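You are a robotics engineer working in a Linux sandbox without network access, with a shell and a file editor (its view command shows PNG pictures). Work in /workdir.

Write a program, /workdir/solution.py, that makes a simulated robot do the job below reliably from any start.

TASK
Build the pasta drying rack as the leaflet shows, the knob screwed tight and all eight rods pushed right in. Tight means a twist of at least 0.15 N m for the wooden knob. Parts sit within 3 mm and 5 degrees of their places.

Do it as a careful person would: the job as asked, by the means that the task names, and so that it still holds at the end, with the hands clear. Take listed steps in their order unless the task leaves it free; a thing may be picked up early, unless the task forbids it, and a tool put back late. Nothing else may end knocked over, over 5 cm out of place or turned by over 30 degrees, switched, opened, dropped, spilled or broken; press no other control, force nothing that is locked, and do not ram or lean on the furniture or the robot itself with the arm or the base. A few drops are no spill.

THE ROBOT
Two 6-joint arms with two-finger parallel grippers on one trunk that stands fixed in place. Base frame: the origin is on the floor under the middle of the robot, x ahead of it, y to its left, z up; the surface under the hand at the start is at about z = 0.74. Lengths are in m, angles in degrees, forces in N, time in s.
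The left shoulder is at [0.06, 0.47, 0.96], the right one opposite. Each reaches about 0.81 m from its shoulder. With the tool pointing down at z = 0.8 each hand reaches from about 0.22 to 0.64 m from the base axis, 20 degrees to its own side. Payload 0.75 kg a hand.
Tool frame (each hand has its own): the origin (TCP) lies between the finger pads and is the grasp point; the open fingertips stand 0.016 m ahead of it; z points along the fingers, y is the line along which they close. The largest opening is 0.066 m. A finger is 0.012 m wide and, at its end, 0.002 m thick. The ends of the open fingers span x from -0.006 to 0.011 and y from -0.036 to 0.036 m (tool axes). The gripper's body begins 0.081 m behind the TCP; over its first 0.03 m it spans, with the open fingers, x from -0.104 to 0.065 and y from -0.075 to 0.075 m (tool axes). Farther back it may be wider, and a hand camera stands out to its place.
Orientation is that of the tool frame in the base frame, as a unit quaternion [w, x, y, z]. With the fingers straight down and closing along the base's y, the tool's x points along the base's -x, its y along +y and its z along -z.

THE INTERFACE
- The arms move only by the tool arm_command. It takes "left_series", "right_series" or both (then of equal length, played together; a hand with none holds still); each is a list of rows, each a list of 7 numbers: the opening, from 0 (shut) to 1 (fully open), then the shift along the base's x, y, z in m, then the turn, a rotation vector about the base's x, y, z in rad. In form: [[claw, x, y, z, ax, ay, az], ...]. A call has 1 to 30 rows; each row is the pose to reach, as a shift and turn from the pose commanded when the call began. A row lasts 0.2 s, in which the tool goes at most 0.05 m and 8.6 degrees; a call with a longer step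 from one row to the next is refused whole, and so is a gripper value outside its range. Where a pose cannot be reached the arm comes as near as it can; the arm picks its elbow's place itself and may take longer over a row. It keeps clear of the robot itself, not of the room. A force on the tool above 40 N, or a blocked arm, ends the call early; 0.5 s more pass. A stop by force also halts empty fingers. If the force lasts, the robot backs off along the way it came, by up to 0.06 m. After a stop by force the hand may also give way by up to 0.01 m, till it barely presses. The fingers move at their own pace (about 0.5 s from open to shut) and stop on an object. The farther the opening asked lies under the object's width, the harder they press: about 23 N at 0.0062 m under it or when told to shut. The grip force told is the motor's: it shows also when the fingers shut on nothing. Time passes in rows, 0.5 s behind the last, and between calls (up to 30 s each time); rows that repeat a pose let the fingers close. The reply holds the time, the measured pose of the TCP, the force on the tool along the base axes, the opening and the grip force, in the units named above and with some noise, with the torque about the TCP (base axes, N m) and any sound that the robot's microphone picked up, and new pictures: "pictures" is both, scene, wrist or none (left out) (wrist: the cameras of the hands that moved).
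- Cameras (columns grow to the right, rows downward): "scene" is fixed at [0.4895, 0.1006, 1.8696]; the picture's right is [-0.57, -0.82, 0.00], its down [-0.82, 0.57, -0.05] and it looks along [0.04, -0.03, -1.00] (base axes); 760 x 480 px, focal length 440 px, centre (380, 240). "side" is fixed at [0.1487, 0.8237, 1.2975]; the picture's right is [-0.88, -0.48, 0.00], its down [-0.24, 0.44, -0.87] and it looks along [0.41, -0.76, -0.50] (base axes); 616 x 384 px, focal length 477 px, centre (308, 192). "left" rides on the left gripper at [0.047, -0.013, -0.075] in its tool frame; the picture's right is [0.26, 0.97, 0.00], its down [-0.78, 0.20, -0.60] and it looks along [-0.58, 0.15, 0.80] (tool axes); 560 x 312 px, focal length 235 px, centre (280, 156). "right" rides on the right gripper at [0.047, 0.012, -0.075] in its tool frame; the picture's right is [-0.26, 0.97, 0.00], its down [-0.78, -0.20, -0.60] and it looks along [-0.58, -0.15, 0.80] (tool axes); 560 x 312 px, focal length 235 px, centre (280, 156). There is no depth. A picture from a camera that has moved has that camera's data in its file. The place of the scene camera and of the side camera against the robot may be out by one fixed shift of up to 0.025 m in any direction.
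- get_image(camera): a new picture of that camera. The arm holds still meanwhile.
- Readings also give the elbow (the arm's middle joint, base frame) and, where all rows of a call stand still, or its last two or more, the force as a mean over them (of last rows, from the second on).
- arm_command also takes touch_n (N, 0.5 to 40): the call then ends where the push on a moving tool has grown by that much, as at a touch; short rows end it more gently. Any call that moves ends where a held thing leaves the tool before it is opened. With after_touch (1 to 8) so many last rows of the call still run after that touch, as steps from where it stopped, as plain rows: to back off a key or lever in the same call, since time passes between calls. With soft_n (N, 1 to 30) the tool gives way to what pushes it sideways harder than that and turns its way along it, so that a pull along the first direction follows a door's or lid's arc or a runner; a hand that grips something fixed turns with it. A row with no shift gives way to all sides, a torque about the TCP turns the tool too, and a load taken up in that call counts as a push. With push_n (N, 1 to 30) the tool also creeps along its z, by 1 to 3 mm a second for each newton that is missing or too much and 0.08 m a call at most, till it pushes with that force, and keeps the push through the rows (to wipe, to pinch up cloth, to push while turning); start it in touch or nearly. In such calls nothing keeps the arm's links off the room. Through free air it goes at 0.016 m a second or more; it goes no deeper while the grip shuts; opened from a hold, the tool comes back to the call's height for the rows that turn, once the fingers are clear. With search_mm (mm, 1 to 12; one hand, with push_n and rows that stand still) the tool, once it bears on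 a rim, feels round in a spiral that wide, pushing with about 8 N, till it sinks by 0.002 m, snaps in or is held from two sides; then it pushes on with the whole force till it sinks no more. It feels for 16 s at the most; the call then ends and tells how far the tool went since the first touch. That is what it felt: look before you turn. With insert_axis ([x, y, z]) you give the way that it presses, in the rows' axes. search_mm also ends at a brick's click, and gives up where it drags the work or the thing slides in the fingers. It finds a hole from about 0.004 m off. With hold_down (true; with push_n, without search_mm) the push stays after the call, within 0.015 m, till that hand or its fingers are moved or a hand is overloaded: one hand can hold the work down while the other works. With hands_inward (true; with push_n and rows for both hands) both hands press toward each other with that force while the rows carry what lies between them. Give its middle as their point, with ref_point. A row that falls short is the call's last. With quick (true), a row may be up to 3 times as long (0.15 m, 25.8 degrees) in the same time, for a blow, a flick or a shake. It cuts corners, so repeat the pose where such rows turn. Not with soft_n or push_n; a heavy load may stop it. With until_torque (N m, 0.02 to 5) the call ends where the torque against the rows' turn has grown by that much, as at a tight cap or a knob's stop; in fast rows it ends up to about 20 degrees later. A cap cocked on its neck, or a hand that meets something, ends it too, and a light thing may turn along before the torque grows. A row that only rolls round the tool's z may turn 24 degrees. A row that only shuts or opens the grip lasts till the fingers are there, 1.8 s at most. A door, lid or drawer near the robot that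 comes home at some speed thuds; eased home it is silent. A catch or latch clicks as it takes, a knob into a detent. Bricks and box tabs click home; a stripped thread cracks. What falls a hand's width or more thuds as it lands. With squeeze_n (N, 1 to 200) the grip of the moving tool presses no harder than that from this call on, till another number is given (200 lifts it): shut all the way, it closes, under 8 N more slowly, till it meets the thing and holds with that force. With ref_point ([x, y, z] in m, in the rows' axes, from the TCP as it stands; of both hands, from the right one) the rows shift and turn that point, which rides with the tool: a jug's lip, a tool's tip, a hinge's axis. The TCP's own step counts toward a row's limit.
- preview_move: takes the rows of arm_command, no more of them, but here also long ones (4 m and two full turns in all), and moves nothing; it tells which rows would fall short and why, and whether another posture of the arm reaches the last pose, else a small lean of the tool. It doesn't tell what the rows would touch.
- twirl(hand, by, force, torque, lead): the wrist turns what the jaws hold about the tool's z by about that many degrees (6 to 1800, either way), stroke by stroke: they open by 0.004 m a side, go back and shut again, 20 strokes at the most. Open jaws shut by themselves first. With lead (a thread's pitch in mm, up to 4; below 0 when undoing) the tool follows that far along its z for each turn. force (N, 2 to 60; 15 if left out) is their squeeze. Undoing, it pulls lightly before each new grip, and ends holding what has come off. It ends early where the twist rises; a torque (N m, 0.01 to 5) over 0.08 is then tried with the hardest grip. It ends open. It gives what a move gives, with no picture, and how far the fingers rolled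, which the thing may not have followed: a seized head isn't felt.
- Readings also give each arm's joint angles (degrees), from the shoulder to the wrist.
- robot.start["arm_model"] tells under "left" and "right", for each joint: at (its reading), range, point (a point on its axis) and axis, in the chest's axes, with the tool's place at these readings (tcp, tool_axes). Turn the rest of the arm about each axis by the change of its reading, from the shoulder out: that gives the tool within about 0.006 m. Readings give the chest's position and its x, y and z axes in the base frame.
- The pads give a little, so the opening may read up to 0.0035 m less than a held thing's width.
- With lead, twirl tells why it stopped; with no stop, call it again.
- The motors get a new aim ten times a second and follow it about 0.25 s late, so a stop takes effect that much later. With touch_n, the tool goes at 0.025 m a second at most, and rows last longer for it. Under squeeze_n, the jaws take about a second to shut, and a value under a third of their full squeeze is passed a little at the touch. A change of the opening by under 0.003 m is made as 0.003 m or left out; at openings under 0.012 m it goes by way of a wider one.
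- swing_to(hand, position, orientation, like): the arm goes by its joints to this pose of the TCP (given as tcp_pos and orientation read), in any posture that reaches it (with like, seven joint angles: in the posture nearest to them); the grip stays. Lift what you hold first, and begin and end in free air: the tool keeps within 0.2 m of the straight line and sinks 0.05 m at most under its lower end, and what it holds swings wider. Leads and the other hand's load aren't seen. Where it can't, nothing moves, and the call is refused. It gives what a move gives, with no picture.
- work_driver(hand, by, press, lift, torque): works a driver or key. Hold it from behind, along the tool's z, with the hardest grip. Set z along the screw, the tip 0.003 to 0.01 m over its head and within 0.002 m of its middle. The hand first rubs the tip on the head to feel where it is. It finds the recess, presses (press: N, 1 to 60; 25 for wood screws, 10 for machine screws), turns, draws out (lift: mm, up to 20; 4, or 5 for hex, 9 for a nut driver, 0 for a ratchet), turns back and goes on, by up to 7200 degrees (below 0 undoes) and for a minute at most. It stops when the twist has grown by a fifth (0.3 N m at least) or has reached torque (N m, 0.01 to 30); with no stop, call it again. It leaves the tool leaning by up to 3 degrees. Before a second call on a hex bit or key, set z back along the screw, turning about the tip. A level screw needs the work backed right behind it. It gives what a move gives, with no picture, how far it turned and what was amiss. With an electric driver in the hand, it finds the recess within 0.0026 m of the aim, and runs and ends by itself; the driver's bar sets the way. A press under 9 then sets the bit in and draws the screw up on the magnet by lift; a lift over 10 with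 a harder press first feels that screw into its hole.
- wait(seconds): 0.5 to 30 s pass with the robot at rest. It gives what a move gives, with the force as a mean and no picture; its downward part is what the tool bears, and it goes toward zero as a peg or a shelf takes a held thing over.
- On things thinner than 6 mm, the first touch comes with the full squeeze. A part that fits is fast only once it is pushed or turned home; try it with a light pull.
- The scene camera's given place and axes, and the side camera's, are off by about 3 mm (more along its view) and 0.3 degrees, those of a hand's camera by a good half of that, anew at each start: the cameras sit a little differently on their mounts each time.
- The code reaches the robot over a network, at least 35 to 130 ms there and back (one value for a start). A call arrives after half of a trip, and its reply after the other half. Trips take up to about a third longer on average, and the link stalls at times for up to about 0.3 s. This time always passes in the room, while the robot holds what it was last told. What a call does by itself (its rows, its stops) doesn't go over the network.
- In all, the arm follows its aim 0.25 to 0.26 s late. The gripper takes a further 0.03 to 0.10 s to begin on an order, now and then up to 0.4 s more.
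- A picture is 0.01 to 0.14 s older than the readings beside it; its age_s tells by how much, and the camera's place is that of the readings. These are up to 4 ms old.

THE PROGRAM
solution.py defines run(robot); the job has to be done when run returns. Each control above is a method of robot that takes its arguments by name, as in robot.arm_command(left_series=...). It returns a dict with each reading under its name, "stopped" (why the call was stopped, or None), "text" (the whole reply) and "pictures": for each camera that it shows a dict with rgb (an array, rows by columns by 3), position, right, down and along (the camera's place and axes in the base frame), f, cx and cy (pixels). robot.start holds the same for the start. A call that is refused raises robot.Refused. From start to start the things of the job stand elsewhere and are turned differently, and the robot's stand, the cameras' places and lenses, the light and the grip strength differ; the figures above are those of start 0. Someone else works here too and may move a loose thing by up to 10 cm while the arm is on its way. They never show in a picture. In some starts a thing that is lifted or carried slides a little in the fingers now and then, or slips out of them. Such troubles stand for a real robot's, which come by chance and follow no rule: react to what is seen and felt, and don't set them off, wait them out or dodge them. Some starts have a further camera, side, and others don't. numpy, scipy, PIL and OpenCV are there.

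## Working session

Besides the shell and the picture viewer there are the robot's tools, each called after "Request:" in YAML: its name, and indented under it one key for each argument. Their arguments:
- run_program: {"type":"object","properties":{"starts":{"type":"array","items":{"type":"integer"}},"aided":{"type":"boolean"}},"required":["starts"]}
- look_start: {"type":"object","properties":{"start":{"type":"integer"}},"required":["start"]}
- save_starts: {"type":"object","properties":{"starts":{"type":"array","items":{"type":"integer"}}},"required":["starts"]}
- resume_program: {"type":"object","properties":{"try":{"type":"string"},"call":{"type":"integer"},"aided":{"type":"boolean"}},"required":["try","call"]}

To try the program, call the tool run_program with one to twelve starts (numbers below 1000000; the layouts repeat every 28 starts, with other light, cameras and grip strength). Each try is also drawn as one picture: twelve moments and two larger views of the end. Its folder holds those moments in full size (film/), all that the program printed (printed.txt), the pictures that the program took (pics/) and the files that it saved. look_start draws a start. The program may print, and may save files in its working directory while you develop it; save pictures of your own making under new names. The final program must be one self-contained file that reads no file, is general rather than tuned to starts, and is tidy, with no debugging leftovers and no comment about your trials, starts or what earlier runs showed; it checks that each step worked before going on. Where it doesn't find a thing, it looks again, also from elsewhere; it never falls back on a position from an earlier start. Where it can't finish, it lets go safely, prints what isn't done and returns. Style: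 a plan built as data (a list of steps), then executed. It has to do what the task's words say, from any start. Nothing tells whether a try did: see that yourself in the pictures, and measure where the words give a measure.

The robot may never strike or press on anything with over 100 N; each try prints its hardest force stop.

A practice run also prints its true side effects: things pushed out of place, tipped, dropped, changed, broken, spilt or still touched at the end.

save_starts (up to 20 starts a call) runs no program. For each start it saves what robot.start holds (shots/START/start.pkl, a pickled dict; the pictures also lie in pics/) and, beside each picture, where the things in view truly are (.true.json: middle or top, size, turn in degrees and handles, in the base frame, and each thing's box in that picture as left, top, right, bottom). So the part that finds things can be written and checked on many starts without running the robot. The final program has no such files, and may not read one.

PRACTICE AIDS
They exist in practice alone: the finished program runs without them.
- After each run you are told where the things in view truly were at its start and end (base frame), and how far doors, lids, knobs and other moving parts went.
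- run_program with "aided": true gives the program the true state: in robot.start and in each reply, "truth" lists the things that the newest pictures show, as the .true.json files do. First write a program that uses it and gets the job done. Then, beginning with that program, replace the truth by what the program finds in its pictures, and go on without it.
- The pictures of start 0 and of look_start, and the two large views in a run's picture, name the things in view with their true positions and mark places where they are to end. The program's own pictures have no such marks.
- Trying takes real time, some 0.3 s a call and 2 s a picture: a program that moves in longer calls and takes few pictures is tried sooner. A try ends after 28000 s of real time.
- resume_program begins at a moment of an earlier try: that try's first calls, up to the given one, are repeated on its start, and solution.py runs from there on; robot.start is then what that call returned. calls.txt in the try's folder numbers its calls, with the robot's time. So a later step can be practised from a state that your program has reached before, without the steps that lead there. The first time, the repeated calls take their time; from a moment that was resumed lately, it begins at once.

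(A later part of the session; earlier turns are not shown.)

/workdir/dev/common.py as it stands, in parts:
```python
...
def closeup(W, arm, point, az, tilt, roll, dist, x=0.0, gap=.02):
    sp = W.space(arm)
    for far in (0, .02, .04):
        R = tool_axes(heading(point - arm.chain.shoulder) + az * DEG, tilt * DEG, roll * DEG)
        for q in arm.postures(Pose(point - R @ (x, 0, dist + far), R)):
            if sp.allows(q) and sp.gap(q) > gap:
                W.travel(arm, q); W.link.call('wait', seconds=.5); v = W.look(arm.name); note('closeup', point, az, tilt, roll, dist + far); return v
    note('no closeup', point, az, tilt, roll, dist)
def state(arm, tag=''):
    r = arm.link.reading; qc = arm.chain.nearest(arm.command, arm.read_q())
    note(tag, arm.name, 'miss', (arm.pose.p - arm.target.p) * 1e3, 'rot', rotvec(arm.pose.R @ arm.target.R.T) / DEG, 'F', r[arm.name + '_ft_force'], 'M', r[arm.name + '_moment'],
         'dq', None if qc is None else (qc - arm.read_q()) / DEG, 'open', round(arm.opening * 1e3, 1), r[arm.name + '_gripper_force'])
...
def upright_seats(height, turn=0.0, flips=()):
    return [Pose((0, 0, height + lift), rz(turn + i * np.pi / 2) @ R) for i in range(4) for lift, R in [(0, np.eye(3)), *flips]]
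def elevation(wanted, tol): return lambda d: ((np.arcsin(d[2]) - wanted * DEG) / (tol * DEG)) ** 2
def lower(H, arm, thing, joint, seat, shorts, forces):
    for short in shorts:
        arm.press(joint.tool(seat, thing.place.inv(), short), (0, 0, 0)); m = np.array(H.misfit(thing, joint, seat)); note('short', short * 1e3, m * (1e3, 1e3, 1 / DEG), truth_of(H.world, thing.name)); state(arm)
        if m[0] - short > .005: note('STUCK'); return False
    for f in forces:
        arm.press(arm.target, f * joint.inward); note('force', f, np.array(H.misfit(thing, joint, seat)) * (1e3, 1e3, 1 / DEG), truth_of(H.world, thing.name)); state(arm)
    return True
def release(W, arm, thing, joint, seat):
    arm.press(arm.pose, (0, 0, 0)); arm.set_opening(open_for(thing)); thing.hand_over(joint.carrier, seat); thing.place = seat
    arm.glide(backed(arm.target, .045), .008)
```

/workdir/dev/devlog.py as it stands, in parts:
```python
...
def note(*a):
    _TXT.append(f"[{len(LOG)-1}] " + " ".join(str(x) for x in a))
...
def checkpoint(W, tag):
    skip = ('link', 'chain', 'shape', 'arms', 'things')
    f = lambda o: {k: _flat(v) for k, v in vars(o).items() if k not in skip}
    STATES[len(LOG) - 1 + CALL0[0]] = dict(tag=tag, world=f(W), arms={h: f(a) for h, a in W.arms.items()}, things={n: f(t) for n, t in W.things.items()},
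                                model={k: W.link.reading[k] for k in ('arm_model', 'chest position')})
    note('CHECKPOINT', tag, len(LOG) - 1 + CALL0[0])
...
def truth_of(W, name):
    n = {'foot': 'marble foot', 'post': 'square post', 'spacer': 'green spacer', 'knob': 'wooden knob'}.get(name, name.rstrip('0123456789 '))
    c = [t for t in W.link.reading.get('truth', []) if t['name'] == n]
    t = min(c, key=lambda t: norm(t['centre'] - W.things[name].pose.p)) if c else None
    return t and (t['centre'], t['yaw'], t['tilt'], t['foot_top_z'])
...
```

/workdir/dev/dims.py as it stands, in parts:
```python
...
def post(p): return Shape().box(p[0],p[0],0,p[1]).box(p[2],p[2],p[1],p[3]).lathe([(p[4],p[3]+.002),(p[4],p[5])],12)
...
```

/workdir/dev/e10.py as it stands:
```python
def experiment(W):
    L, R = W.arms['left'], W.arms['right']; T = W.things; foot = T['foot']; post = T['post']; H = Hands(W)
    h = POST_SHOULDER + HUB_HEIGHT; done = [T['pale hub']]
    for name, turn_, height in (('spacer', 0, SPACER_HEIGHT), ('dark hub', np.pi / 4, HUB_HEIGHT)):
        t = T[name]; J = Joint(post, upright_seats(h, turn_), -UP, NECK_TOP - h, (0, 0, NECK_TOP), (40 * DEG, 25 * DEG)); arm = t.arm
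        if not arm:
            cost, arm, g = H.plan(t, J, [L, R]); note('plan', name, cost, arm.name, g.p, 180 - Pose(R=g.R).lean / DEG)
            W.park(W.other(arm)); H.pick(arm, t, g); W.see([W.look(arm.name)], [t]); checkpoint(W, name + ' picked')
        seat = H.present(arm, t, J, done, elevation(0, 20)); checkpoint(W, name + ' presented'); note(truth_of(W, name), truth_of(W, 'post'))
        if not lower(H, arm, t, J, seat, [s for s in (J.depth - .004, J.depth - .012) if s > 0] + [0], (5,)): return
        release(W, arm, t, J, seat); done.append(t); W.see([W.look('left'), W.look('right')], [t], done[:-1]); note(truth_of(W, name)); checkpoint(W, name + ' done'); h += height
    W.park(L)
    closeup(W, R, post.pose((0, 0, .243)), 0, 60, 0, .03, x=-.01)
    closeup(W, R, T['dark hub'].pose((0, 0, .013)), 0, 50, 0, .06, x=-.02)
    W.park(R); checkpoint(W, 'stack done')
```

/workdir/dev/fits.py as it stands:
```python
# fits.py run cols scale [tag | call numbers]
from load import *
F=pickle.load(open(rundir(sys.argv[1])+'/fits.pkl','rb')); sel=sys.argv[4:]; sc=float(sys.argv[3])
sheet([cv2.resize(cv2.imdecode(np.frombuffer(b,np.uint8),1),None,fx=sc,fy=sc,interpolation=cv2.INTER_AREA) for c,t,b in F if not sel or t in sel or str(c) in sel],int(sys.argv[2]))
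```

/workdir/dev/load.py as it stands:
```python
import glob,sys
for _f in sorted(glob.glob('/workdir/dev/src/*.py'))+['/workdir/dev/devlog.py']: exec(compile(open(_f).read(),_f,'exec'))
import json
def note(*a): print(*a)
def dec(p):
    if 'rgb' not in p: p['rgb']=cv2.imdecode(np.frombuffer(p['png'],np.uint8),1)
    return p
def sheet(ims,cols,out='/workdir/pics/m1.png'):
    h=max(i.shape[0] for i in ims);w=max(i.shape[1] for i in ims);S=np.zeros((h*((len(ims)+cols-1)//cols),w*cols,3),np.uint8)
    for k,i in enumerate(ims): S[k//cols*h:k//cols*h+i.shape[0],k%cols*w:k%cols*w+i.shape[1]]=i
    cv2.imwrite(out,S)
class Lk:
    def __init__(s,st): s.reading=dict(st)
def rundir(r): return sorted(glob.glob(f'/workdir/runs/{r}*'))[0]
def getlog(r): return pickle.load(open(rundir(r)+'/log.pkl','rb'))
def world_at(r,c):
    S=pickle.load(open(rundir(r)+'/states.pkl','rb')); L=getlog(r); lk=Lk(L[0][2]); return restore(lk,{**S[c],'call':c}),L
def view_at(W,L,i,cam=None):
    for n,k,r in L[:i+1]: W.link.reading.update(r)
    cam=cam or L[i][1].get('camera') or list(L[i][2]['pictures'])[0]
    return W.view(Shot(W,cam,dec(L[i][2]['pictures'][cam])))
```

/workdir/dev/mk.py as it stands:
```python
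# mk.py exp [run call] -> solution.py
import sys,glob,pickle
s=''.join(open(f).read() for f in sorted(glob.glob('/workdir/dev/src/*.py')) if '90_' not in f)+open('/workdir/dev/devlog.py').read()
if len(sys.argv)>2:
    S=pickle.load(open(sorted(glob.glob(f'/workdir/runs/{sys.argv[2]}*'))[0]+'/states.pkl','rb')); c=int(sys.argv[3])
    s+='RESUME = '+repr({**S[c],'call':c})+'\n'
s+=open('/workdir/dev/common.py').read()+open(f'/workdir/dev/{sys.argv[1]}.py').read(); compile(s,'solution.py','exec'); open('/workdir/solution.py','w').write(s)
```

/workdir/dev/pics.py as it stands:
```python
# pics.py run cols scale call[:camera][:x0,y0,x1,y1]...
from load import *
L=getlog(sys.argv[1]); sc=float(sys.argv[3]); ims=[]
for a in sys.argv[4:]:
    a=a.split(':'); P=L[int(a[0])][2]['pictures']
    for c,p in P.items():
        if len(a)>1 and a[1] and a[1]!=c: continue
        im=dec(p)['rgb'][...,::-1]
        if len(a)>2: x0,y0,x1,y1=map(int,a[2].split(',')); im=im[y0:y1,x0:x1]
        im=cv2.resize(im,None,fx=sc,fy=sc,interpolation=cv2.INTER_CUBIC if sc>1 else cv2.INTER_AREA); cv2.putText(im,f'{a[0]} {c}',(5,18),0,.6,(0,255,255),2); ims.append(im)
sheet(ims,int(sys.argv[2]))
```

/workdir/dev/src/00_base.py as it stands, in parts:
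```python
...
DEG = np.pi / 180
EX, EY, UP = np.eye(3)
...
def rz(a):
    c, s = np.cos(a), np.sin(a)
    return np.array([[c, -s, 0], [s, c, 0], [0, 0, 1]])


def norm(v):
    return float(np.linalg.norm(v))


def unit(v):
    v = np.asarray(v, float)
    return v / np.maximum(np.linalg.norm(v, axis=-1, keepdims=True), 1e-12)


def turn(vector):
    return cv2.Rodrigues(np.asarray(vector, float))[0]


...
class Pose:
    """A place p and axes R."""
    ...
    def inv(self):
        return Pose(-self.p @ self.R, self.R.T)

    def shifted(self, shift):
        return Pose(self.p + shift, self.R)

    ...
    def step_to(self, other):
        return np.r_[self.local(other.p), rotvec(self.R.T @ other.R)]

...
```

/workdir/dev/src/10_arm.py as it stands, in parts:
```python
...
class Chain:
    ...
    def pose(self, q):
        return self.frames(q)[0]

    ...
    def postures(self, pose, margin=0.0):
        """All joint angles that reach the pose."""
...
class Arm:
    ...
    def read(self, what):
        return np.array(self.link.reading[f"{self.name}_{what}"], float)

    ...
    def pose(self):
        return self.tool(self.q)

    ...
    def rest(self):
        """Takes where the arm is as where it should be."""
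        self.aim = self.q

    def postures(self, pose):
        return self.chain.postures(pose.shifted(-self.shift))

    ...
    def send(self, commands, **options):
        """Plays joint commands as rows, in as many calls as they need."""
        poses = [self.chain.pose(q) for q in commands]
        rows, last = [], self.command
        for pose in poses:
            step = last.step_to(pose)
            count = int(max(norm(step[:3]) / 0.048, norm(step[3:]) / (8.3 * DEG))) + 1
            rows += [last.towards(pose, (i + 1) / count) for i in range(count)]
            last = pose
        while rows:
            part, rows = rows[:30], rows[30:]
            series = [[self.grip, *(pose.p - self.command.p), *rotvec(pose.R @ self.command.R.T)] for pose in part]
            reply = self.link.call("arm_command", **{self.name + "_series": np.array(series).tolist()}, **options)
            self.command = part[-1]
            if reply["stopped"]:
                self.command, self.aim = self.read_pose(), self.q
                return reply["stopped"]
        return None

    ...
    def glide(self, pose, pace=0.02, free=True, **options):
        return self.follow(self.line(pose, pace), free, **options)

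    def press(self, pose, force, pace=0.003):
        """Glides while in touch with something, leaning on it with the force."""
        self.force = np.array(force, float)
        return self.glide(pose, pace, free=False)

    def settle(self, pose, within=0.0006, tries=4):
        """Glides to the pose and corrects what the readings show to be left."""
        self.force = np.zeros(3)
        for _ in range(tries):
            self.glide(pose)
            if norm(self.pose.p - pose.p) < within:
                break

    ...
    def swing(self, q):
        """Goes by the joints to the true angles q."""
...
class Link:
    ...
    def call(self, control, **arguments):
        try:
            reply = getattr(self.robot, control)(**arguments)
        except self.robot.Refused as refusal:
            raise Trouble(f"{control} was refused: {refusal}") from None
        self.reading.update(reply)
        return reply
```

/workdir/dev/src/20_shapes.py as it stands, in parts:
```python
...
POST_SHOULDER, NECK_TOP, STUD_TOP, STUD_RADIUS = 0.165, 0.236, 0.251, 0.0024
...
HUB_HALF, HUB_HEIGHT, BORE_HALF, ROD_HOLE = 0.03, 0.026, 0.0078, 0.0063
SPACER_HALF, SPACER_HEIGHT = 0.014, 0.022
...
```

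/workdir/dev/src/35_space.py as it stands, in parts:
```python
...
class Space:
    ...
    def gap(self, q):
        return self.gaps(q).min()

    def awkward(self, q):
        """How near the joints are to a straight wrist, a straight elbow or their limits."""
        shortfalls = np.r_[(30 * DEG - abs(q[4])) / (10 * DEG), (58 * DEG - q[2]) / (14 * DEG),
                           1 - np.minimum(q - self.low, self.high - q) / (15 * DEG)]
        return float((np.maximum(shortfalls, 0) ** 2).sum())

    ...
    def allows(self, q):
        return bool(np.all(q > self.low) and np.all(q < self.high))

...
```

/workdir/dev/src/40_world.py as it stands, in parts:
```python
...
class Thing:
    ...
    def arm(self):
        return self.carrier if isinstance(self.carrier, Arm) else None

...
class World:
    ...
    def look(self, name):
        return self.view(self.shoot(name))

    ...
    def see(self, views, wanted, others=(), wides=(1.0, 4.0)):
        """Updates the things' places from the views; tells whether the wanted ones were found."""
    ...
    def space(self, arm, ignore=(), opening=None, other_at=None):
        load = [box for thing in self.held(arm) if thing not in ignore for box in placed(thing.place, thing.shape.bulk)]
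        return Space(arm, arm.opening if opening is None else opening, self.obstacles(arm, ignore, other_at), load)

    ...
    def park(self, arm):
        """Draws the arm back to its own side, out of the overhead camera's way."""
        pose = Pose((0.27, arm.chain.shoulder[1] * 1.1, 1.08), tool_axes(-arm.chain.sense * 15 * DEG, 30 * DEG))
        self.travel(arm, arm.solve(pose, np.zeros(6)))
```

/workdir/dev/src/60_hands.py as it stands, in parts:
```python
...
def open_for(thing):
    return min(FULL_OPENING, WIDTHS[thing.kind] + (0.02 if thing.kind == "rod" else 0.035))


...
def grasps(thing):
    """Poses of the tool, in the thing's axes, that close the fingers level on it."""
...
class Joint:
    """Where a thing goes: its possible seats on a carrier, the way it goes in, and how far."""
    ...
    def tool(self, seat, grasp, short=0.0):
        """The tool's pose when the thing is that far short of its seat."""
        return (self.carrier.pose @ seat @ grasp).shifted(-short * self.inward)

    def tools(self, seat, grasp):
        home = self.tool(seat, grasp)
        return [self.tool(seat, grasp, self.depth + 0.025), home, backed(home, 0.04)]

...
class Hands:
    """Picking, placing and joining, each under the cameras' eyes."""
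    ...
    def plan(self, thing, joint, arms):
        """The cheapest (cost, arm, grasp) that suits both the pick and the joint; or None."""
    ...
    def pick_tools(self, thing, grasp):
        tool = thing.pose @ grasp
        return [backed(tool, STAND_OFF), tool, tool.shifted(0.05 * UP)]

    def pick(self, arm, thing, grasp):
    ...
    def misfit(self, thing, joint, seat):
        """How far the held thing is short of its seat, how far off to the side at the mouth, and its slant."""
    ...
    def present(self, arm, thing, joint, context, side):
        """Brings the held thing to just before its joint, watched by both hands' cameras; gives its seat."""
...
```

```bash
cd /workdir; cat runs/014_start10/notes.txt | cut -c1-230 | head -60; python3 dev/fits.py 014 3 0.45 $(grep -o '^\[[0-9]*\] locate .*post' runs/014_start10/notes.txt | tr -d '[]' | cut -d' ' -f1 | tail -3)
```

```text
[5] locate ['right', 'left'] 1.0 {'spacer': (0.85, 133, [-0.1, 0.7, 0.0, 0.3, -0.2, 0.2]), 'post': (0.61, 101, [0.0, 0.0, -0.1, 0.2, -0.1, 0.1]), 'pale hub': (0.77, 125, [-0.0, -0.1, -0.5, 0.2, 0.1, -0.1]), 'foot': (0, 0, [0.0, -2
[5] misfit 26.99574315896404 2.9208698206426846 0.6251650397313149
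[9] locate ['right', 'left'] 1.0 {'spacer': (0.83, 130, [0.0, 0.1, -0.1, -0.1, -0.1, -0.1]), 'post': (0.66, 77, [-0.0, -0.0, -0.2, -0.0, 0.1, 0.1]), 'pale hub': (0.79, 147, [-0.0, -0.0, 0.5, 0.2, -0.1, -0.4]), 'foot': (0, 0, [0.7,
[9] misfit 4.471221363296252 0.5046774623204741 0.27794958958065386
[9] CHECKPOINT spacer presented 173
[9] ([0.345, -0.04, 1.015], 176.0, 1, [1.003, 1.026]) ([0.345, -0.04, 0.88], 176.0, 0, [0.745, 1.015])
[10] short 40.99999999999998 [40.02  0.27  0.21] ([0.345, -0.041, 1.005], 176.0, 1, [0.994, 1.017])
[10]  right miss [ 0.04 -0.21 -0.98] rot [-0.13 -0.   -0.16] F [0.7, 3.2, 0.9] M [-0.1, 0.08, -0.15] dq [ 0.04 -1.42 -0.05 -0.4  -0.34  0.21] open 26.9 33.0
[11] short 32.999999999999986 [32.4   0.2   0.18] ([0.345, -0.04, 0.997], 176.0, 1, [0.986, 1.009])
[11]  right miss [-0.16  0.1  -0.6 ] rot [ 0.03  0.03 -0.18] F [1.9, 2.0, 0.6] M [-0.12, 0.08, -0.13] dq [ 0.02 -1.39 -0.02 -0.47 -0.3   0.15] open 26.9 32.6
[12] short 0.0 [1.09 0.81 0.16] ([0.345, -0.041, 0.966], 176.0, 1, [0.955, 0.978])
[12]  right miss [-0.82  0.09  1.09] rot [ 0.14 -0.08  0.02] F [0.7, 8.1, 3.2] M [-0.18, 0.0, -0.15] dq [-0.06 -1.12 -0.16 -0.4  -0.21  0.22] open 26.9 33.1
[13] force 5 [1.01 0.34 0.5 ] ([0.345, -0.041, 0.966], 176.0, 1, [0.955, 0.977])
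[13]  right miss [-0.34  0.13  0.98] rot [ 0.38 -0.33 -0.02] F [2.7, 10.1, 9.3] M [0.07, 0.21, -0.02] dq [-0.06 -0.51 -0.09  0.37  0.09 -0.18] open 26.9 33.2
[18] locate ['left', 'right'] 1.0 {'spacer': (0.8, 134, [-0.2, 0.0, 0.4, 0.1, -0.6, -0.1]), 'pale hub': (0.78, 178, [-0.2, 0.0, -0.5, -0.1, -0.4, 0.0]), 'post': (0.53, 69, [0.0, -0.0, 0.3, -0.3, 0.2, -0.2]), 'foot': (0, 0, [-0.5, 
[18] ([0.346, -0.04, 0.966], 176.0, 0, [0.955, 0.977])
[18] CHECKPOINT spacer done 182
[18] plan dark hub 0.37275375816557044 left [0.   0.   0.02] 30.00497110054158
[23] locate ['left'] 1.5 {'dark hub': (0.85, 178, [-0.1, -0.6, -0.2, -0.0, -0.1, 0.1])}
[27] locate ['left'] 1.5 {'dark hub': (0.86, 219, [-0.2, -0.3, 0.1, 0.0, -0.0, -0.0])}
[31] locate ['left'] 0.7 {'dark hub': (0.73, 200, [-0.1, 0.1, 0.1, 0.0, 0.0, 0.0])}
[31] before closing left miss [-0.09 -0.01 -0.3 ] rot [-0.09  0.09 -0.12] F [2.0, -1.8, -1.3] M [0.19, 0.09, 0.04] dq [-0.01 -1.72 -0.38 -0.42  0.02  0.61] open 66.0 0.2
[32] closed left miss [ 0.06  0.49 -0.12] rot [-0.08  0.15  0.14] F [-4.4, 2.5, 0.0] M [-0.15, -0.18, -0.08] dq [ 0.   -1.71 -0.32 -0.32 -0.15  0.31] open 59.2 32.8
[33] lifted left miss [ 0.06 -1.66  0.78] rot [-0.3  -0.19  0.11] F [1.6, -1.3, -2.8] M [-0.07, -0.1, -0.04] dq [-0.2  -1.65 -0.37 -0.05  0.2  -0.1 ] open 59.2 33.4
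[34] locate ['left'] 1.0 {'dark hub': (0.77, 205, [-0.4, -0.4, -0.4, -0.3, -0.1, -0.2])}
[34] CHECKPOINT dark hub picked 198
[39] locate ['left', 'right'] 1.0 {'dark hub': (0.78, 284, [0.1, -0.2, -0.1, 0.4, 0.6, 0.1]), 'post': (0.68, 44, [-0.0, 0.0, 0.3, -0.1, -0.2, 0.1]), 'pale hub': (0.82, 132, [0.1, 0.1, 0.1, -0.1, 0.1, -0.1]), 'spacer': (0.73, 98, [
[39] misfit 21.43607658663517 3.2046820881132185 0.7838562879480917
[43] locate ['left', 'right'] 1.0 {'dark hub': (0.81, 296, [0.0, -0.1, -0.0, 0.1, 0.0, 0.2]), 'post': (0.58, 26, [0.0, 0.0, -0.2, 0.1, -0.0, -0.0]), 'pale hub': (0.82, 130, [0.0, 0.0, -0.3, -0.1, 0.1, -0.1]), 'spacer': (0.78, 97, 
[43] misfit 3.5867194891342282 0.22913451918010436 0.3008204345495109
[43] CHECKPOINT dark hub presented 207
[43] ([0.345, -0.04, 1.017], 132.0, 0, [1.004, 1.03]) ([0.345, -0.04, 0.88], 176.0, 0, [0.745, 1.015])
[44] short 18.999999999999993 [24.19  2.5   0.74] ([0.347, -0.042, 1.014], 132.0, 1, [1.001, 1.028])
[44]  left miss [ 1.67 -1.47  5.14] rot [-0.63 -0.38 -0.09] F [4.8, -8.1, 5.3] M [0.15, 0.08, 0.0] dq [-0.02 -1.52  0.17 -0.09 -0.01  0.15] open 59.2 33.4
[44] STUCK
[44] real 194 cpu 8 sim 445.6
```

View /workdir/pics/m1.png

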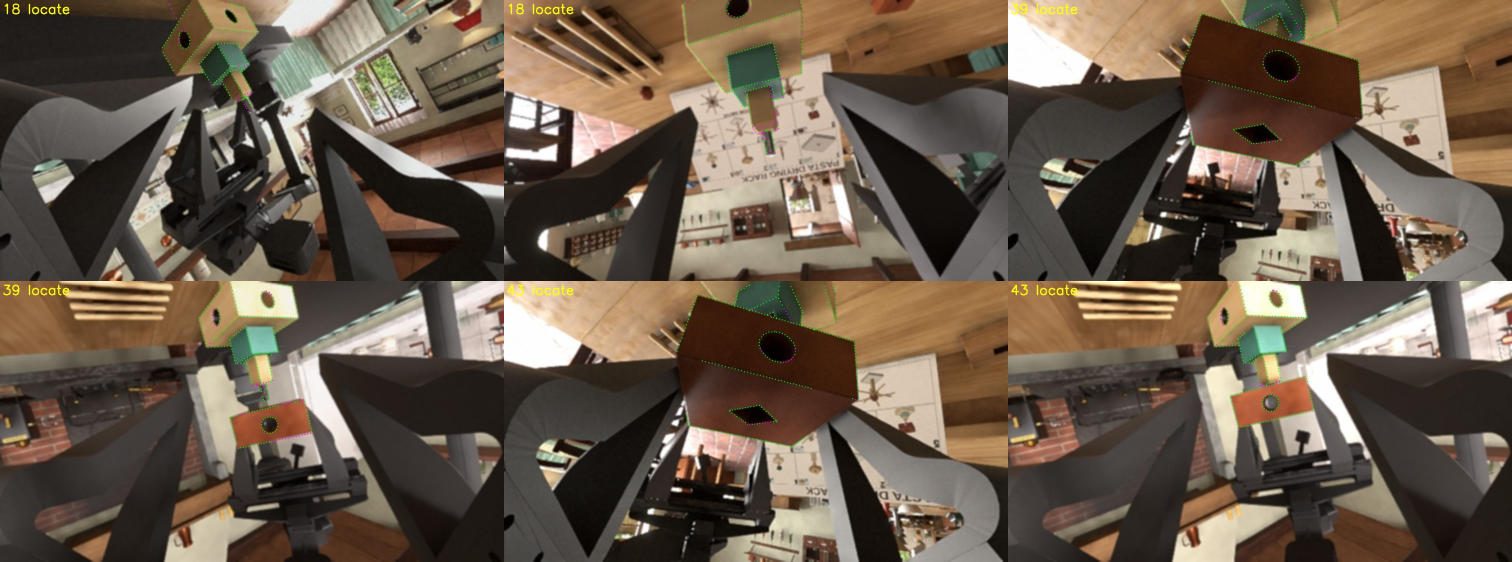

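```bash
cd /workdir; cat > dev/e11.py <<'EOF'
def experiment(W):
    L, R = W.arms['left'], W.arms['right']; T = W.things; foot = T['foot']; post = T['post']; H = Hands(W)
    h = POST_SHOULDER + HUB_HEIGHT + SPACER_HEIGHT; t = T['dark hub']; arm = L
    J = Joint(post, upright_seats(h, np.pi / 4), -UP, NECK_TOP - h, (0, 0, NECK_TOP), (40 * DEG, 25 * DEG))
    seat = min(J.seats, key=lambda s: norm((post.pose @ s).step_to(t.pose))); g = t.place.inv()
    def rep(tag): note(tag, np.array(H.misfit(t, J, seat)) * (1e3, 1e3, 1 / DEG) - (J.depth * 1e3, 0, 0), truth_of(W, t.name), truth_of(W, 'spacer')); state(arm)
    for k in range(2):
        arm.settle(J.tool(seat, g, J.depth + .012))
        for s in (.010, .008, .006, .004, .002, 0, -.002, -.004):
            arm.glide(J.tool(seat, g, J.depth + s), .002, free=False); rep(f'step {s}')
    arm.settle(J.tool(seat, g, J.depth + .012)); arm.settle(J.tool(seat, g, J.depth + .004).shifted((.0025, .001, 0))); rep('off')
    r = W.link.call('arm_command', left_series=[[0, 0, 0, 0, 0, 0, 0]] * 5, push_n=8, search_mm=5, insert_axis=[0, 0, -1]); note(r['text'][:900]); rep('searched')
    W.link.call('wait', seconds=1); rep('waited')
    arm.rest(); arm.swing(arm.aim); rep('synced')
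    if not lower(H, arm, t, J, seat, [0], (5,)): return
    release(W, arm, t, J, seat); W.see([W.look('left'), W.look('right')], [t], [T['spacer'], T['pale hub']]); note(truth_of(W, t.name))
    W.park(L)
    closeup(W, R, post.pose((0, 0, .243)), 0, 60, 0, .03, x=-.01)
    closeup(W, R, T['dark hub'].pose((0, 0, .013)), 0, 50, 0, .06, x=-.02)
    W.park(R); checkpoint(W, 'stack done')
EOF
python3 dev/mk.py e11 014 207
```

```text
(no output)
```

Request:
resume_program:
  try: "014_start10"
  call: 207
  aided: true

```text
start 10: the program ran to its end; ended at 511 s after 35 calls; force stops 0; side effects: sp high is still touched; picture: runs/015_start10/film.png
truly, at the start (base frame, m): marble foot middle [0.506, 0.003, 0.752], turned 2.0 degrees; square post middle [0.716, 0.16, 0.886], turned -76.0 degrees; pale hub middle [0.534, -0.144, 0.753], turned 9.0 degrees; green spacer middle [0.626, -0.103, 0.751], turned -174.0 degrees; dark hub middle [0.579, 0.181, 0.753], turned 166.0 degrees; rod middle [0.407, 0.342, 0.76], turned -91.0 degrees; rod middle [0.406, 0.302, 0.76], turned -91.0 degrees; rod middle [0.405, 0.262, 0.76], turned -91.0 degrees; rod middle [0.404, 0.222, 0.76], turned -91.0 degrees; rod middle [0.488, -0.27, 0.76], turned -94.0 degrees; rod middle [0.485, -0.31, 0.76], turned -94.0 degrees; rod middle [0.482, -0.35, 0.76], turned -94.0 degrees; rod middle [0.479, -0.39, 0.76], turned -94.0 degrees; wooden knob middle [0.63, -0.369, 0.755], turned -165.0 degrees; rod rest middle [0.406, 0.282, 0.749], turned -91.0 degrees; rod rest middle [0.483, -0.33, 0.749], turned -94.0 degrees
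truly, at the end (base frame, m): marble foot middle [0.345, -0.04, 0.752], turned -5.0 degrees; square post middle [0.345, -0.039, 0.88], turned 175.0 degrees; pale hub middle [0.345, -0.038, 0.942], turned -95.0 degrees; green spacer middle [0.345, -0.038, 0.966], turned 175.0 degrees; dark hub middle [0.349, -0.042, 1.014], turned 132.0 degrees; rod middle [0.407, 0.342, 0.76], turned -91.0 degrees; rod middle [0.406, 0.302, 0.76], turned -91.0 degrees; rod middle [0.405, 0.262, 0.76], turned -91.0 degrees; rod middle [0.404, 0.222, 0.76], turned -91.0 degrees; rod middle [0.488, -0.27, 0.76], turned -94.0 degrees; rod middle [0.485, -0.31, 0.76], turned -94.0 degrees; rod middle [0.482, -0.35, 0.76], turned -94.0 degrees; rod middle [0.479, -0.39, 0.76], turned -94.0 degrees; wooden knob middle [0.63, -0.369, 0.755], turned -165.0 degrees; rod rest middle [0.483, -0.33, 0.749], turned -94.0 degrees; pasta rack leaflet middle [0.792, -0.14, 0.873], turned -95.0 degrees
```

```bash
cd /workdir; cat runs/015_start10/notes.txt | cut -c1-330 | head -60
```

```text
[5] step 0.01 [12.35  1.07  0.3 ] ([0.346, -0.041, 1.025], 132.0, 1, [1.012, 1.039]) ([0.346, -0.04, 0.966], 176.0, 0, [0.955, 0.977])
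[5]  left miss [0.94 0.2  2.34] rot [-0.05 -0.25  0.17] F [0.5, 0.6, -2.2] M [-0.17, -0.03, -0.06] dq [-0.09 -1.56 -0.03  0.26 -0.33 -0.28] open 59.2 33.2
[6] step 0.008 [9.33 0.72 0.22] ([0.346, -0.04, 1.022], 132.0, 1, [1.009, 1.036]) ([0.346, -0.04, 0.966], 176.0, 0, [0.955, 0.977])
[6]  left miss [0.54 0.33 1.34] rot [ 0.1  -0.17  0.1 ] F [-0.1, 1.2, -2.1] M [-0.17, 0.0, -0.04] dq [-0.11 -1.6  -0.11  0.22 -0.38 -0.21] open 59.2 33.0
[7] step 0.006 [6.36 0.4  0.03] ([0.345, -0.041, 1.019], 132.0, 1, [1.006, 1.033]) ([0.346, -0.04, 0.966], 176.0, 0, [0.955, 0.977])
[7]  left miss [-0.41  0.01  0.36] rot [-0.03 -0.   -0.02] F [4.7, -10.9, 2.4] M [0.2, 0.15, 0.04] dq [-0.12 -1.52 -0.42 -0.01 -0.09 -0.15] open 59.2 33.1
[8] step 0.004 [5.64 0.49 0.22] ([0.346, -0.041, 1.019], 132.0, 1, [1.005, 1.032]) ([0.346, -0.04, 0.966], 176.0, 0, [0.955, 0.977])
[8]  left miss [0.38 0.15 1.64] rot [ 0.01 -0.22 -0.04] F [1.6, -3.5, -0.1] M [0.18, 0.09, 0.04] dq [-0.11 -1.53 -0.2   0.16 -0.24 -0.08] open 59.2 33.1
[9] step 0.002 [4.1  1.18 0.46] ([0.346, -0.041, 1.017], 132.0, 1, [1.003, 1.031]) ([0.346, -0.04, 0.966], 176.0, 0, [0.955, 0.977])
[9]  left miss [ 0.61 -0.81  2.07] rot [-0.25 -0.35 -0.15] F [3.7, -6.4, 1.8] M [0.09, 0.07, 0.03] dq [-0.11 -1.53 -0.22  0.13  0.09 -0.02] open 59.2 33.1
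[10] step 0 [0.8  0.33 0.27] ([0.346, -0.041, 1.014], 132.0, 1, [1.0, 1.027]) ([0.346, -0.04, 0.966], 176.0, 0, [0.955, 0.977])
[10]  left miss [ 0.04 -0.24  0.78] rot [-0.18 -0.19 -0.05] F [0.6, -0.1, -1.5] M [-0.18, -0.01, -0.06] dq [-0.12 -1.46 -0.52  0.09  0.17 -0.15] open 59.2 33.3
[11] step -0.002 [0.63 0.65 0.31] ([0.346, -0.041, 1.014], 132.0, 1, [1.0, 1.027]) ([0.346, -0.04, 0.966], 176.0, 0, [0.955, 0.977])
[11]  left miss [-0.05 -0.55  2.61] rot [-0.27 -0.13 -0.06] F [-1.0, 0.8, -1.0] M [-0.11, -0.11, 0.01] dq [-0.11 -1.47 -0.17 -0.04 -0.12 -0.09] open 59.2 33.2
[12] step -0.004 [0.1  0.29 0.21] ([0.345, -0.041, 1.013], 132.0, 1, [0.999, 1.026]) ([0.346, -0.04, 0.966], 176.0, 0, [0.955, 0.977])
[12]  left miss [-0.27 -0.14  4.09] rot [-0.11 -0.11 -0.13] F [-2.6, 2.7, -1.9] M [-0.12, -0.13, -0.03] dq [-0.11 -1.45  0.13 -0.08 -0.56  0.08] open 59.2 32.8
[16] step 0.01 [10.37  0.26  0.21] ([0.345, -0.041, 1.023], 132.0, 1, [1.01, 1.036]) ([0.346, -0.04, 0.966], 176.0, 0, [0.955, 0.977])
[16]  left miss [-0.22 -0.    0.37] rot [ 0.09  0.08 -0.17] F [-3.0, 5.7, -3.7] M [-0.06, -0.1, -0.02] dq [-0.06 -1.62  0.03 -0.24 -0.48  0.3 ] open 59.2 32.9
[17] step 0.008 [10.6   0.45  0.14] ([0.345, -0.041, 1.023], 132.0, 1, [1.01, 1.037]) ([0.346, -0.04, 0.966], 176.0, 0, [0.955, 0.977])
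[17]  left miss [-0.   -0.41  2.59] rot [-0.09  0.04 -0.11] F [1.2, -2.9, 1.2] M [0.22, 0.03, 0.06] dq [-0.06 -1.62  0.4  -0.27 -0.68  0.26] open 59.2 33.1
[18] step 0.006 [5.14 0.76 0.33] ([0.345, -0.04, 1.018], 132.0, 1, [1.005, 1.031]) ([0.346, -0.04, 0.966], 176.0, 0, [0.955, 0.977])
[18]  left miss [-0.5   0.41 -0.84] rot [ 0.2   0.18 -0.19] F [-4.4, 8.0, -5.6] M [-0.15, -0.11, -0.06] dq [-0.05 -1.61 -0.17 -0.3  -0.44  0.33] open 59.2 33.2
[19] step 0.004 [5.9  0.54 0.28] ([0.346, -0.041, 1.019], 132.0, 1, [1.005, 1.032]) ([0.346, -0.04, 0.966], 176.0, 0, [0.955, 0.977])
[19]  left miss [ 0.52 -0.08  1.89] rot [-0.19  0.03  0.21] F [2.5, -3.6, 1.1] M [-0.09, 0.02, -0.08] dq [-0.03 -1.57  0.16 -0.13 -0.45 -0.11] open 59.2 33.1
[20] step 0.002 [1.73 0.92 0.25] ([0.345, -0.04, 1.015], 132.0, 0, [1.001, 1.028]) ([0.346, -0.04, 0.966], 176.0, 0, [0.955, 0.977])
[20]  left miss [-0.09  0.83 -0.26] rot [0.18 0.12 0.13] F [-5.5, 7.9, -5.5] M [-0.17, -0.12, -0.04] dq [-0.06 -1.57 -0.15 -0.07 -0.51 -0.04] open 59.2 32.9
[21] step 0 [1.77 0.88 0.21] ([0.346, -0.04, 1.015], 132.0, 1, [1.001, 1.028]) ([0.346, -0.04, 0.966], 176.0, 0, [0.955, 0.977])
[21]  left miss [0.82 0.17 1.76] rot [-0.08 -0.08  0.18] F [3.6, -6.3, 3.3] M [0.19, 0.17, 0.02] dq [-0.04 -1.57  0.14  0.01 -0.47 -0.08] open 59.2 32.9
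[22] step -0.002 [-2.04  0.6   0.17] ([0.346, -0.04, 1.011], 132.0, 1, [0.997, 1.024]) ([0.346, -0.04, 0.966], 176.0, 0, [0.955, 0.977])
[22]  left miss [ 0.45  0.39 -0.04] rot [-0.07 -0.02  0.16] F [-1.6, 3.5, -3.6] M [-0.19, -0.05, -0.05] dq [-0.04 -1.52 -0.27 -0.02 -0.14 -0.11] open 59.2 33.2
[23] step -0.004 [-1.72  0.69  0.32] ([0.346, -0.041, 1.011], 132.0, 1, [0.998, 1.025]) ([0.346, -0.04, 0.966], 176.0, 0, [0.955, 0.977])
[23]  left miss [0.65 0.01 2.27] rot [-0.22 -0.04  0.23] F [1.3, -2.9, 1.1] M [0.21, 0.13, 0.01] dq [-0.04 -1.51  0.11 -0.05 -0.4  -0.15] open 59.2 33.0
[31] off [4.36 3.51 0.2 ] ([0.349, -0.039, 1.017], 132.0, 1, [1.004, 1.031]) ([0.346, -0.04, 0.966], 176.0, 0, [0.955, 0.977])
[31]  left miss [0.55 0.56 0.37] rot [ 0.05 -0.17  0.1 ] F [-2.1, 4.9, -4.5] M [-0.16, -0.07, -0.04] dq [ 0.01 -1.75 -0.21  0.11 -0.26  0.  ] open 59.2 32.9
[32] time_s: 505.2
left_tcp_pos: [0.3517, -0.0432, 1.0221]
left_orientation: [0.274, 0.395, 0.871, -0.104]
left_ft_force: [4.0, -6.1, 20.8]
left_mean force: [0.15, -0.25, 11.17]
left_moment: [0.05, 0.27, 0.0]
left_opening: 0.0592
left_gripper_force: 32.8
left_joint angles: [63.9, 25.7, 0.0, 67.6, -12.7, 54.8, 19.4]
left_elbow: [0.1409, 0.305, 1.205]
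right_tcp_pos: [0.4014, -0.118, 1.0052]
right_orientation: [-0.186, 0.801, -0.383, -0.421]
right_ft_force: [0.8, 0.0, -0.1]
right_mean force: [0.56, 0.22, -0.22]
right_moment: [0.04, -0.02, -0.02]
right_opening: 0.0629
right_gripper_force: 0.1
right_joint angles: [27.0, 31.9, 0.0, 70.2, 52.7, 93.8, -106.1]
right_elbow: [0.246, -0.3748, 1.183]
left joints allow a turn about the tool's z of: [190.0, -150.0]
the left tool went since the first touch: [-0.0001, -0.0067, -0.0015]
chest position: [-0.0, 0.0001, 0.9601]
chest axes: [[1.0, 0.0, 0.0002], [0
[32] searched [0.49 9.67 4.63] ([0.35, -0.049, 1.014], 132.0, 3, [0.999, 1.029]) ([0.345, -0.047, 0.966], 175.0, 2, [0.955, 0.978])
[32]  left miss [ 0.75 -8.14 -3.93] rot [-4.02 -2.22  0.59] F [4.0, -6.1, 20.8] M [0.05, 0.27, 0.0] dq [-0.53 -0.6  -4.47  1.53  7.15 -2.7 ] open 59.2 32.8
[33] waited [0.4  9.55 4.63] ([0.349, -0.049, 1.014], 132.0, 4, [0.999, 1.029]) ([0.345, -0.047, 0.966], 175.0, 2, [0.955, 0.978])
```

```bash
cd /workdir; tail -n +61 runs/015_start10/notes.txt | cut -c1-250; python3 - <<'EOF'
import sys; sys.path.insert(0,'/workdir/dev')
from load import *
L=getlog('015')
for i in range(15,24):
    n,k,r=L[i]; print(i,r['time_s'],r['left_joint angles'],r['left_tcp_pos'],r['left_ft_force'],np.round(np.array(k['left_series'])[:,1:4]*1e3,1).tolist())
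EOF
```

```text
[33]  left miss [ 0.34 -8.19 -4.01] rot [-4.03 -2.21  0.55] F [4.3, -5.4, 20.7] M [0.0, 0.29, 0.03] dq [-0.57 -0.57 -4.55  1.52  7.19 -2.7 ] open 59.2 33.3
[34] synced [0.24 9.73 4.83] ([0.349, -0.049, 1.014], 132.0, 3, [0.999, 1.029]) ([0.345, -0.046, 0.966], 175.0, 1, [0.955, 0.978])
[34]  left miss [ 0.24 -0.01 -0.18] rot [-0.16 -0.12  0.02] F [1.4, -1.7, -1.2] M [-0.07, -0.03, 0.03] dq [ 0.01 -1.7  -0.41  0.05  0.08 -0.02] open 59.2 33.1
[35] short 0.0 [23.05  3.36  2.81] ([0.349, -0.042, 1.014], 132.0, 5, [0.998, 1.03])
[35]  left miss [ 2.43 -0.52 22.82] rot [-2.4  -1.45  0.16] F [-1.9, 4.2, 4.0] M [-0.37, -0.06, -0.02] dq [ 0.13 -0.03  0.37  0.23  0.21 -0.08] open 59.2 33.2
[35] STUCK
[35] real 97 cpu 1 sim 510.7
15 464.7 [63.6, 26.9, 0.0, 61.8, -11.1, 63.9, 16.5] [0.3489, -0.0351, 1.034] [0.9, -1.3, 0.3] [[-0.8, -2.1, -15.1], [-0.8, -2.1, -15.1], [-0.8, -2.1, -15.1], [-0.1, 0.3, -0.6]]
16 466.1 [63.6, 26.9, 0.0, 62.0, -11.0, 63.6, 16.5] [0.3486, -0.0355, 1.0327] [-3.0, 5.7, -3.7] [[0.5, 1.2, -3.2], [0.5, 1.2, -3.2], [0.5, 1.2, -3.2], [-0.0, -0.2, -1.9]]
17 467.6 [63.6, 26.9, 0.0, 62.0, -11.0, 63.4, 16.6] [0.3488, -0.0359, 1.0329] [1.2, -2.9, 1.2] [[0.6, 1.3, -3.3], [0.6, 1.3, -3.3], [0.6, 1.3, -3.3], [0.0, -0.1, -2.0]]
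18 469.2 [63.6, 26.9, 0.0, 63.0, -11.0, 62.8, 16.6] [0.3483, -0.0351, 1.0275] [-4.4, 8.0, -5.6] [[-0.4, 0.8, -2.6], [-0.4, 0.8, -3.6], [-0.4, 0.8, -3.6], [-0.4, 0.8, -3.6], [0.0, -0.1, -2.0]]
19 470.6 [63.6, 26.8, 0.0, 63.0, -11.2, 62.4, 17.1] [0.3493, -0.0356, 1.0282] [2.5, -3.6, 1.1] [[0.6, 1.3, -3.3], [0.6, 1.3, -3.3], [0.6, 1.3, -3.3], [0.0, -0.1, -2.0]]
20 472.0 [63.6, 26.8, 0.0, 63.7, -11.3, 62.1, 17.1] [0.3487, -0.0347, 1.0241] [-5.5, 7.9, -5.5] [[0.6, 1.3, -3.3], [0.6, 1.3, -3.3], [0.6, 1.3, -3.3], [0.0, -0.1, -2.0]]
21 473.4 [63.6, 26.8, 0.0, 63.8, -11.4, 61.7, 17.2] [0.3496, -0.0354, 1.0241] [3.6, -6.3, 3.3] [[0.6, 1.3, -3.3], [0.6, 1.3, -3.3], [0.6, 1.3, -3.3], [0.0, -0.1, -2.0]]
22 474.8 [63.6, 26.8, 0.0, 64.6, -11.4, 61.0, 17.3] [0.3492, -0.0352, 1.0203] [-1.6, 3.5, -3.6] [[0.6, 1.3, -3.3], [0.6, 1.3, -3.3], [0.6, 1.3, -3.3], [0.0, -0.1, -2.0]]
23 476.4 [63.6, 26.8, 0.0, 64.6, -11.4, 60.9, 17.4] [0.3494, -0.0356, 1.0206] [1.3, -2.9, 1.1] [[-0.4, 0.9, -2.6], [-0.4, 0.8, -3.6], [-0.4, 0.8, -3.6], [-0.4, 0.8, -3.6], [0.0, -0.1, -2.0]]
```

```bash
cd /workdir
cat >> dev/common.py <<'EOF'
def enter(H, arm, thing, joint, seat, into=.008):
    g = thing.place.inv()
    def short():
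        m = np.array(H.misfit(thing, joint, seat)); note('enter', m * (1e3, 1e3, 1 / DEG) - (joint.depth * 1e3, 0, 0), truth_of(H.world, thing.name)); return m[0] - joint.depth
    for attempt in range(3):
        aim = joint.tool(seat, g, joint.depth - into); centre = joint.carrier.pose(joint.mouth); w = joint.inward
        arm.press(aim, (0, 0, 0), .002)
        for k in range(6):
            if short() < -.004: return True
            side = turn(w * k * 2.4) @ unit(np.cross(w, (.3, .2, .1))) * .001 * (k > 0); Rw = turn(w * (0, 2, -2)[k % 3] * DEG)
            arm.press(Pose(centre + Rw @ (aim.p - centre) + side, Rw @ aim.R), 3 * w, .002)
        arm.settle(joint.tool(seat, g, joint.depth + .004))
    return False
EOF
cat > dev/e12.py <<'EOF'
def experiment(W):
    L, R = W.arms['left'], W.arms['right']; T = W.things; foot = T['foot']; post = T['post']; H = Hands(W)
    h = POST_SHOULDER + HUB_HEIGHT + SPACER_HEIGHT; t = T['dark hub']; arm = L
    J = Joint(post, upright_seats(h, np.pi / 4), -UP, NECK_TOP - h, (0, 0, NECK_TOP), (40 * DEG, 25 * DEG))
    seat = min(J.seats, key=lambda s: norm((post.pose @ s).step_to(t.pose))); g = t.place.inv()
    if not enter(H, arm, t, J, seat) or not lower(H, arm, t, J, seat, [0], (5,)): return
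    done = [T['spacer'], T['pale hub'], t]
    release(W, arm, t, J, seat); W.see([W.look('left'), W.look('right')], [t], done[:2]); note(truth_of(W, t.name))
    W.park(L)
    closeup(W, R, post.pose((0, 0, .243)), 0, 60, 0, .03, x=-.01)
    closeup(W, R, T['dark hub'].pose((0, 0, .013)), 0, 50, 0, .06, x=-.02)
    checkpoint(W, 'stack done')
    t = T['knob']; h += HUB_HEIGHT; J = Joint(post, [Pose((0, 0, h), rz(a * DEG)) for a in range(0, 360, 30)], -UP, STUD_TOP - h, (0, 0, STUD_TOP), (0, 2 * DEG))
    cost, arm, g = H.plan(t, J, [L, R]); note('plan', cost, arm.name, g.p, 180 - Pose(R=g.R).lean / DEG)
    H.pick(arm, t, g); W.see([W.look(arm.name)], [t]); checkpoint(W, 'knob picked')
    seat = H.present(arm, t, J, done, elevation(5, 20)); checkpoint(W, 'knob presented'); note(truth_of(W, 'knob'), truth_of(W, 'post'))
    lower(H, arm, t, J, seat, [J.depth, J.depth - .004, J.depth - .008], (3,)); W.look('left'); checkpoint(W, 'knob on')
EOF
python3 dev/mk.py e12 014 207
```

```text
(no output)
```

Request:
resume_program:
  try: "014_start10"
  call: 207
  aided: true

```text
start 10: the program ran to its end; ended at 476 s after 18 calls; force stops 0; side effects: none; picture: runs/016_start10/film.png
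truly, at the start (base frame, m): marble foot middle [0.506, 0.003, 0.752], turned 2.0 degrees; square post middle [0.716, 0.16, 0.886], turned -76.0 degrees; pale hub middle [0.534, -0.144, 0.753], turned 9.0 degrees; green spacer middle [0.626, -0.103, 0.751], turned -174.0 degrees; dark hub middle [0.579, 0.181, 0.753], turned 166.0 degrees; rod middle [0.407, 0.342, 0.76], turned -91.0 degrees; rod middle [0.406, 0.302, 0.76], turned -91.0 degrees; rod middle [0.405, 0.262, 0.76], turned -91.0 degrees; rod middle [0.404, 0.222, 0.76], turned -91.0 degrees; rod middle [0.488, -0.27, 0.76], turned -94.0 degrees; rod middle [0.485, -0.31, 0.76], turned -94.0 degrees; rod middle [0.482, -0.35, 0.76], turned -94.0 degrees; rod middle [0.479, -0.39, 0.76], turned -94.0 degrees; wooden knob middle [0.63, -0.369, 0.755], turned -165.0 degrees; rod rest middle [0.406, 0.282, 0.749], turned -91.0 degrees; rod rest middle [0.483, -0.33, 0.749], turned -94.0 degrees
truly, at the end (base frame, m): marble foot middle [0.345, -0.04, 0.752], turned -5.0 degrees; square post middle [0.345, -0.04, 0.88], turned 176.0 degrees; pale hub middle [0.346, -0.04, 0.942], turned -94.0 degrees; green spacer middle [0.346, -0.04, 0.966], turned 176.0 degrees; dark hub middle [0.345, -0.041, 0.99], turned 132.0 degrees; rod middle [0.407, 0.342, 0.76], turned -91.0 degrees; rod middle [0.406, 0.302, 0.76], turned -91.0 degrees; rod middle [0.405, 0.262, 0.76], turned -91.0 degrees; rod middle [0.404, 0.222, 0.76], turned -91.0 degrees; rod middle [0.488, -0.27, 0.76], turned -94.0 degrees; rod middle [0.485, -0.31, 0.76], turned -94.0 degrees; rod middle [0.482, -0.35, 0.76], turned -94.0 degrees; rod middle [0.479, -0.39, 0.76], turned -94.0 degrees; wooden knob middle [0.63, -0.369, 0.755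], turned -165.0 degrees; rod rest middle [0.483, -0.33, 0.749], turned -94.0 degrees; rod rest middle [0.406, 0.282, 0.749], turned -91.0 degrees
Traceback (most recent call last):
  File "solution.py", line 1475, in run
    experiment(restore(link, RESUME) if RESUME else World(link))
    ~~~~~~~~~~^^^^^^^^^^^^^^^^^^^^^^^^^^^^^^^^^^^^^^^^^^^^^^^^^^
  File "solution.py", line 1540, in experiment
    cost, arm, g = H.plan(t, J, [L, R]); note('plan', cost, arm.name, g.p, 180 - Pose(R=g.R).lean / DEG)
    ^^^^^^^^^^^^
TypeError: cannot unpack non-iterable NoneType object
```

```bash
cd /workdir; cat runs/016_start10/notes.txt | cut -c1-230 | head -70
```

```text
[1] enter [-6.56  1.    0.14] ([0.346, -0.04, 1.006], 132.0, 1, [0.993, 1.02])
[2] short 0.0 [2.41 1.4  0.27] ([0.346, -0.042, 0.992], 132.0, 1, [0.979, 1.006])
[2]  left miss [ 0.6  -1.2   2.39] rot [-0.11 -0.12 -0.22] F [4.6, -7.9, 2.4] M [0.27, 0.02, 0.02] dq [-0.09 -1.71  0.15 -0.15 -0.36  0.28] open 59.2 33.1
[3] force 5 [0.25 0.3  0.36] ([0.345, -0.041, 0.99], 132.0, 0, [0.977, 1.003])
[3]  left miss [-0.14 -0.21  0.25] rot [-0.02  0.23  0.27] F [1.4, -4.9, 5.1] M [-0.07, 0.04, -0.02] dq [-0.12 -1.04  0.17 -0.03 -0.14 -0.32] open 59.2 33.4
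[8] locate ['left', 'right'] 1.0 {'dark hub': (0.76, 271, [0.1, 0.3, 0.1, 0.3, -0.3, 0.1]), 'spacer': (0.84, 39, [-0.2, -0.1, 0.5, 0.2, 0.0, 0.2]), 'pale hub': (0.84, 129, [-0.1, 0.0, 0.1, -0.0, -0.1, -0.1]), 'post': (0.68, 22, [-
[8] ([0.345, -0.041, 0.99], 132.0, 0, [0.977, 1.003])
[14] closeup [ 0.35 -0.04  1.01] 0 60 0 0.07
[18] closeup [ 0.35 -0.04  0.99] 0 50 0 0.08
[18] CHECKPOINT stack done 225
[18] Traceback (most recent call last):
  File "solution.py", line 1475, in run
    experiment(restore(link, RESUME) if RESUME else World(link))
    ~~~~~~~~~~^^^^^^^^^^^^^^^^^^^^^^^^^^^^^^^^^^^^^^^^^^^^^^^^^^
  File "solution.py", line 1540, in experiment
    cost, arm, g = H.plan(t, J, [L, R]); note('plan', cost, arm.name, g.p, 180 - Pose(R=g.R).lean / DEG)
    ^^^^^^^^^^^^
TypeError: cannot unpack non-iterable NoneType object

[18] real 49 cpu 2 sim 475.7
```

```bash
cd /workdir; python3 dev/pics.py 016 2 1.4 14 18; cat > dev/t4.py <<'EOF'
from load import *
exec(open('/workdir/dev/common.py').read())
W,Lg=world_at('016',225)
for n,k,r in Lg: W.link.reading.update(r)
L, R = W.arms['left'], W.arms['right']; T = W.things; post=T['post']; H=Hands(W); t=T['knob']; h=.239
J = Joint(post, [Pose((0, 0, h), rz(a * DEG)) for a in range(0, 360, 30)], -UP, STUD_TOP - h, (0, 0, STUD_TOP), (0, 2 * DEG))
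sp=W.space(R,[t],open_for(t),other_at=[])
gs=[g for g in grasps(t) if g.lean>179*DEG]; print(len(gs))
g=gs[3]
for P in H.pick_tools(t,g)+J.tools(J.seats[0],g): print(P.p,[ (q/DEG,sp.allows(q),round(sp.gap(q),4),round(sp.awkward(q),1)) for q in R.postures(P)])
print(R.chain.upper,R.chain.fore,R.chain.hand,R.chain.crook/DEG)
EOF
python3 dev/t4.py
```

```text
12
[ 0.63 -0.37  0.82] [(array([10.31, 57.  , 42.69, -0.  , 80.31, 10.31]), True, np.float64(-0.0464), 1.2)]
[ 0.63 -0.37  0.77] [(array([10.31, 61.29, 44.95, -0.  , 73.76, 10.31]), True, np.float64(-0.0464), 1.1)]
[ 0.63 -0.37  0.82] [(array([10.31, 57.31, 43.05, -0.  , 79.64, 10.31]), True, np.float64(-0.0464), 1.2)]
[ 0.35 -0.04  1.07] []
[ 0.35 -0.04  1.03] [(array([ 56.56,  36.93,  39.86,  -0.06, 103.06,  74.94]), True, np.float64(0.0088), 2.0)]
[ 0.35 -0.04  1.07] []
0.305879992807637 0.30002898193341254 0.1997112665825341 11.22552187800893
```

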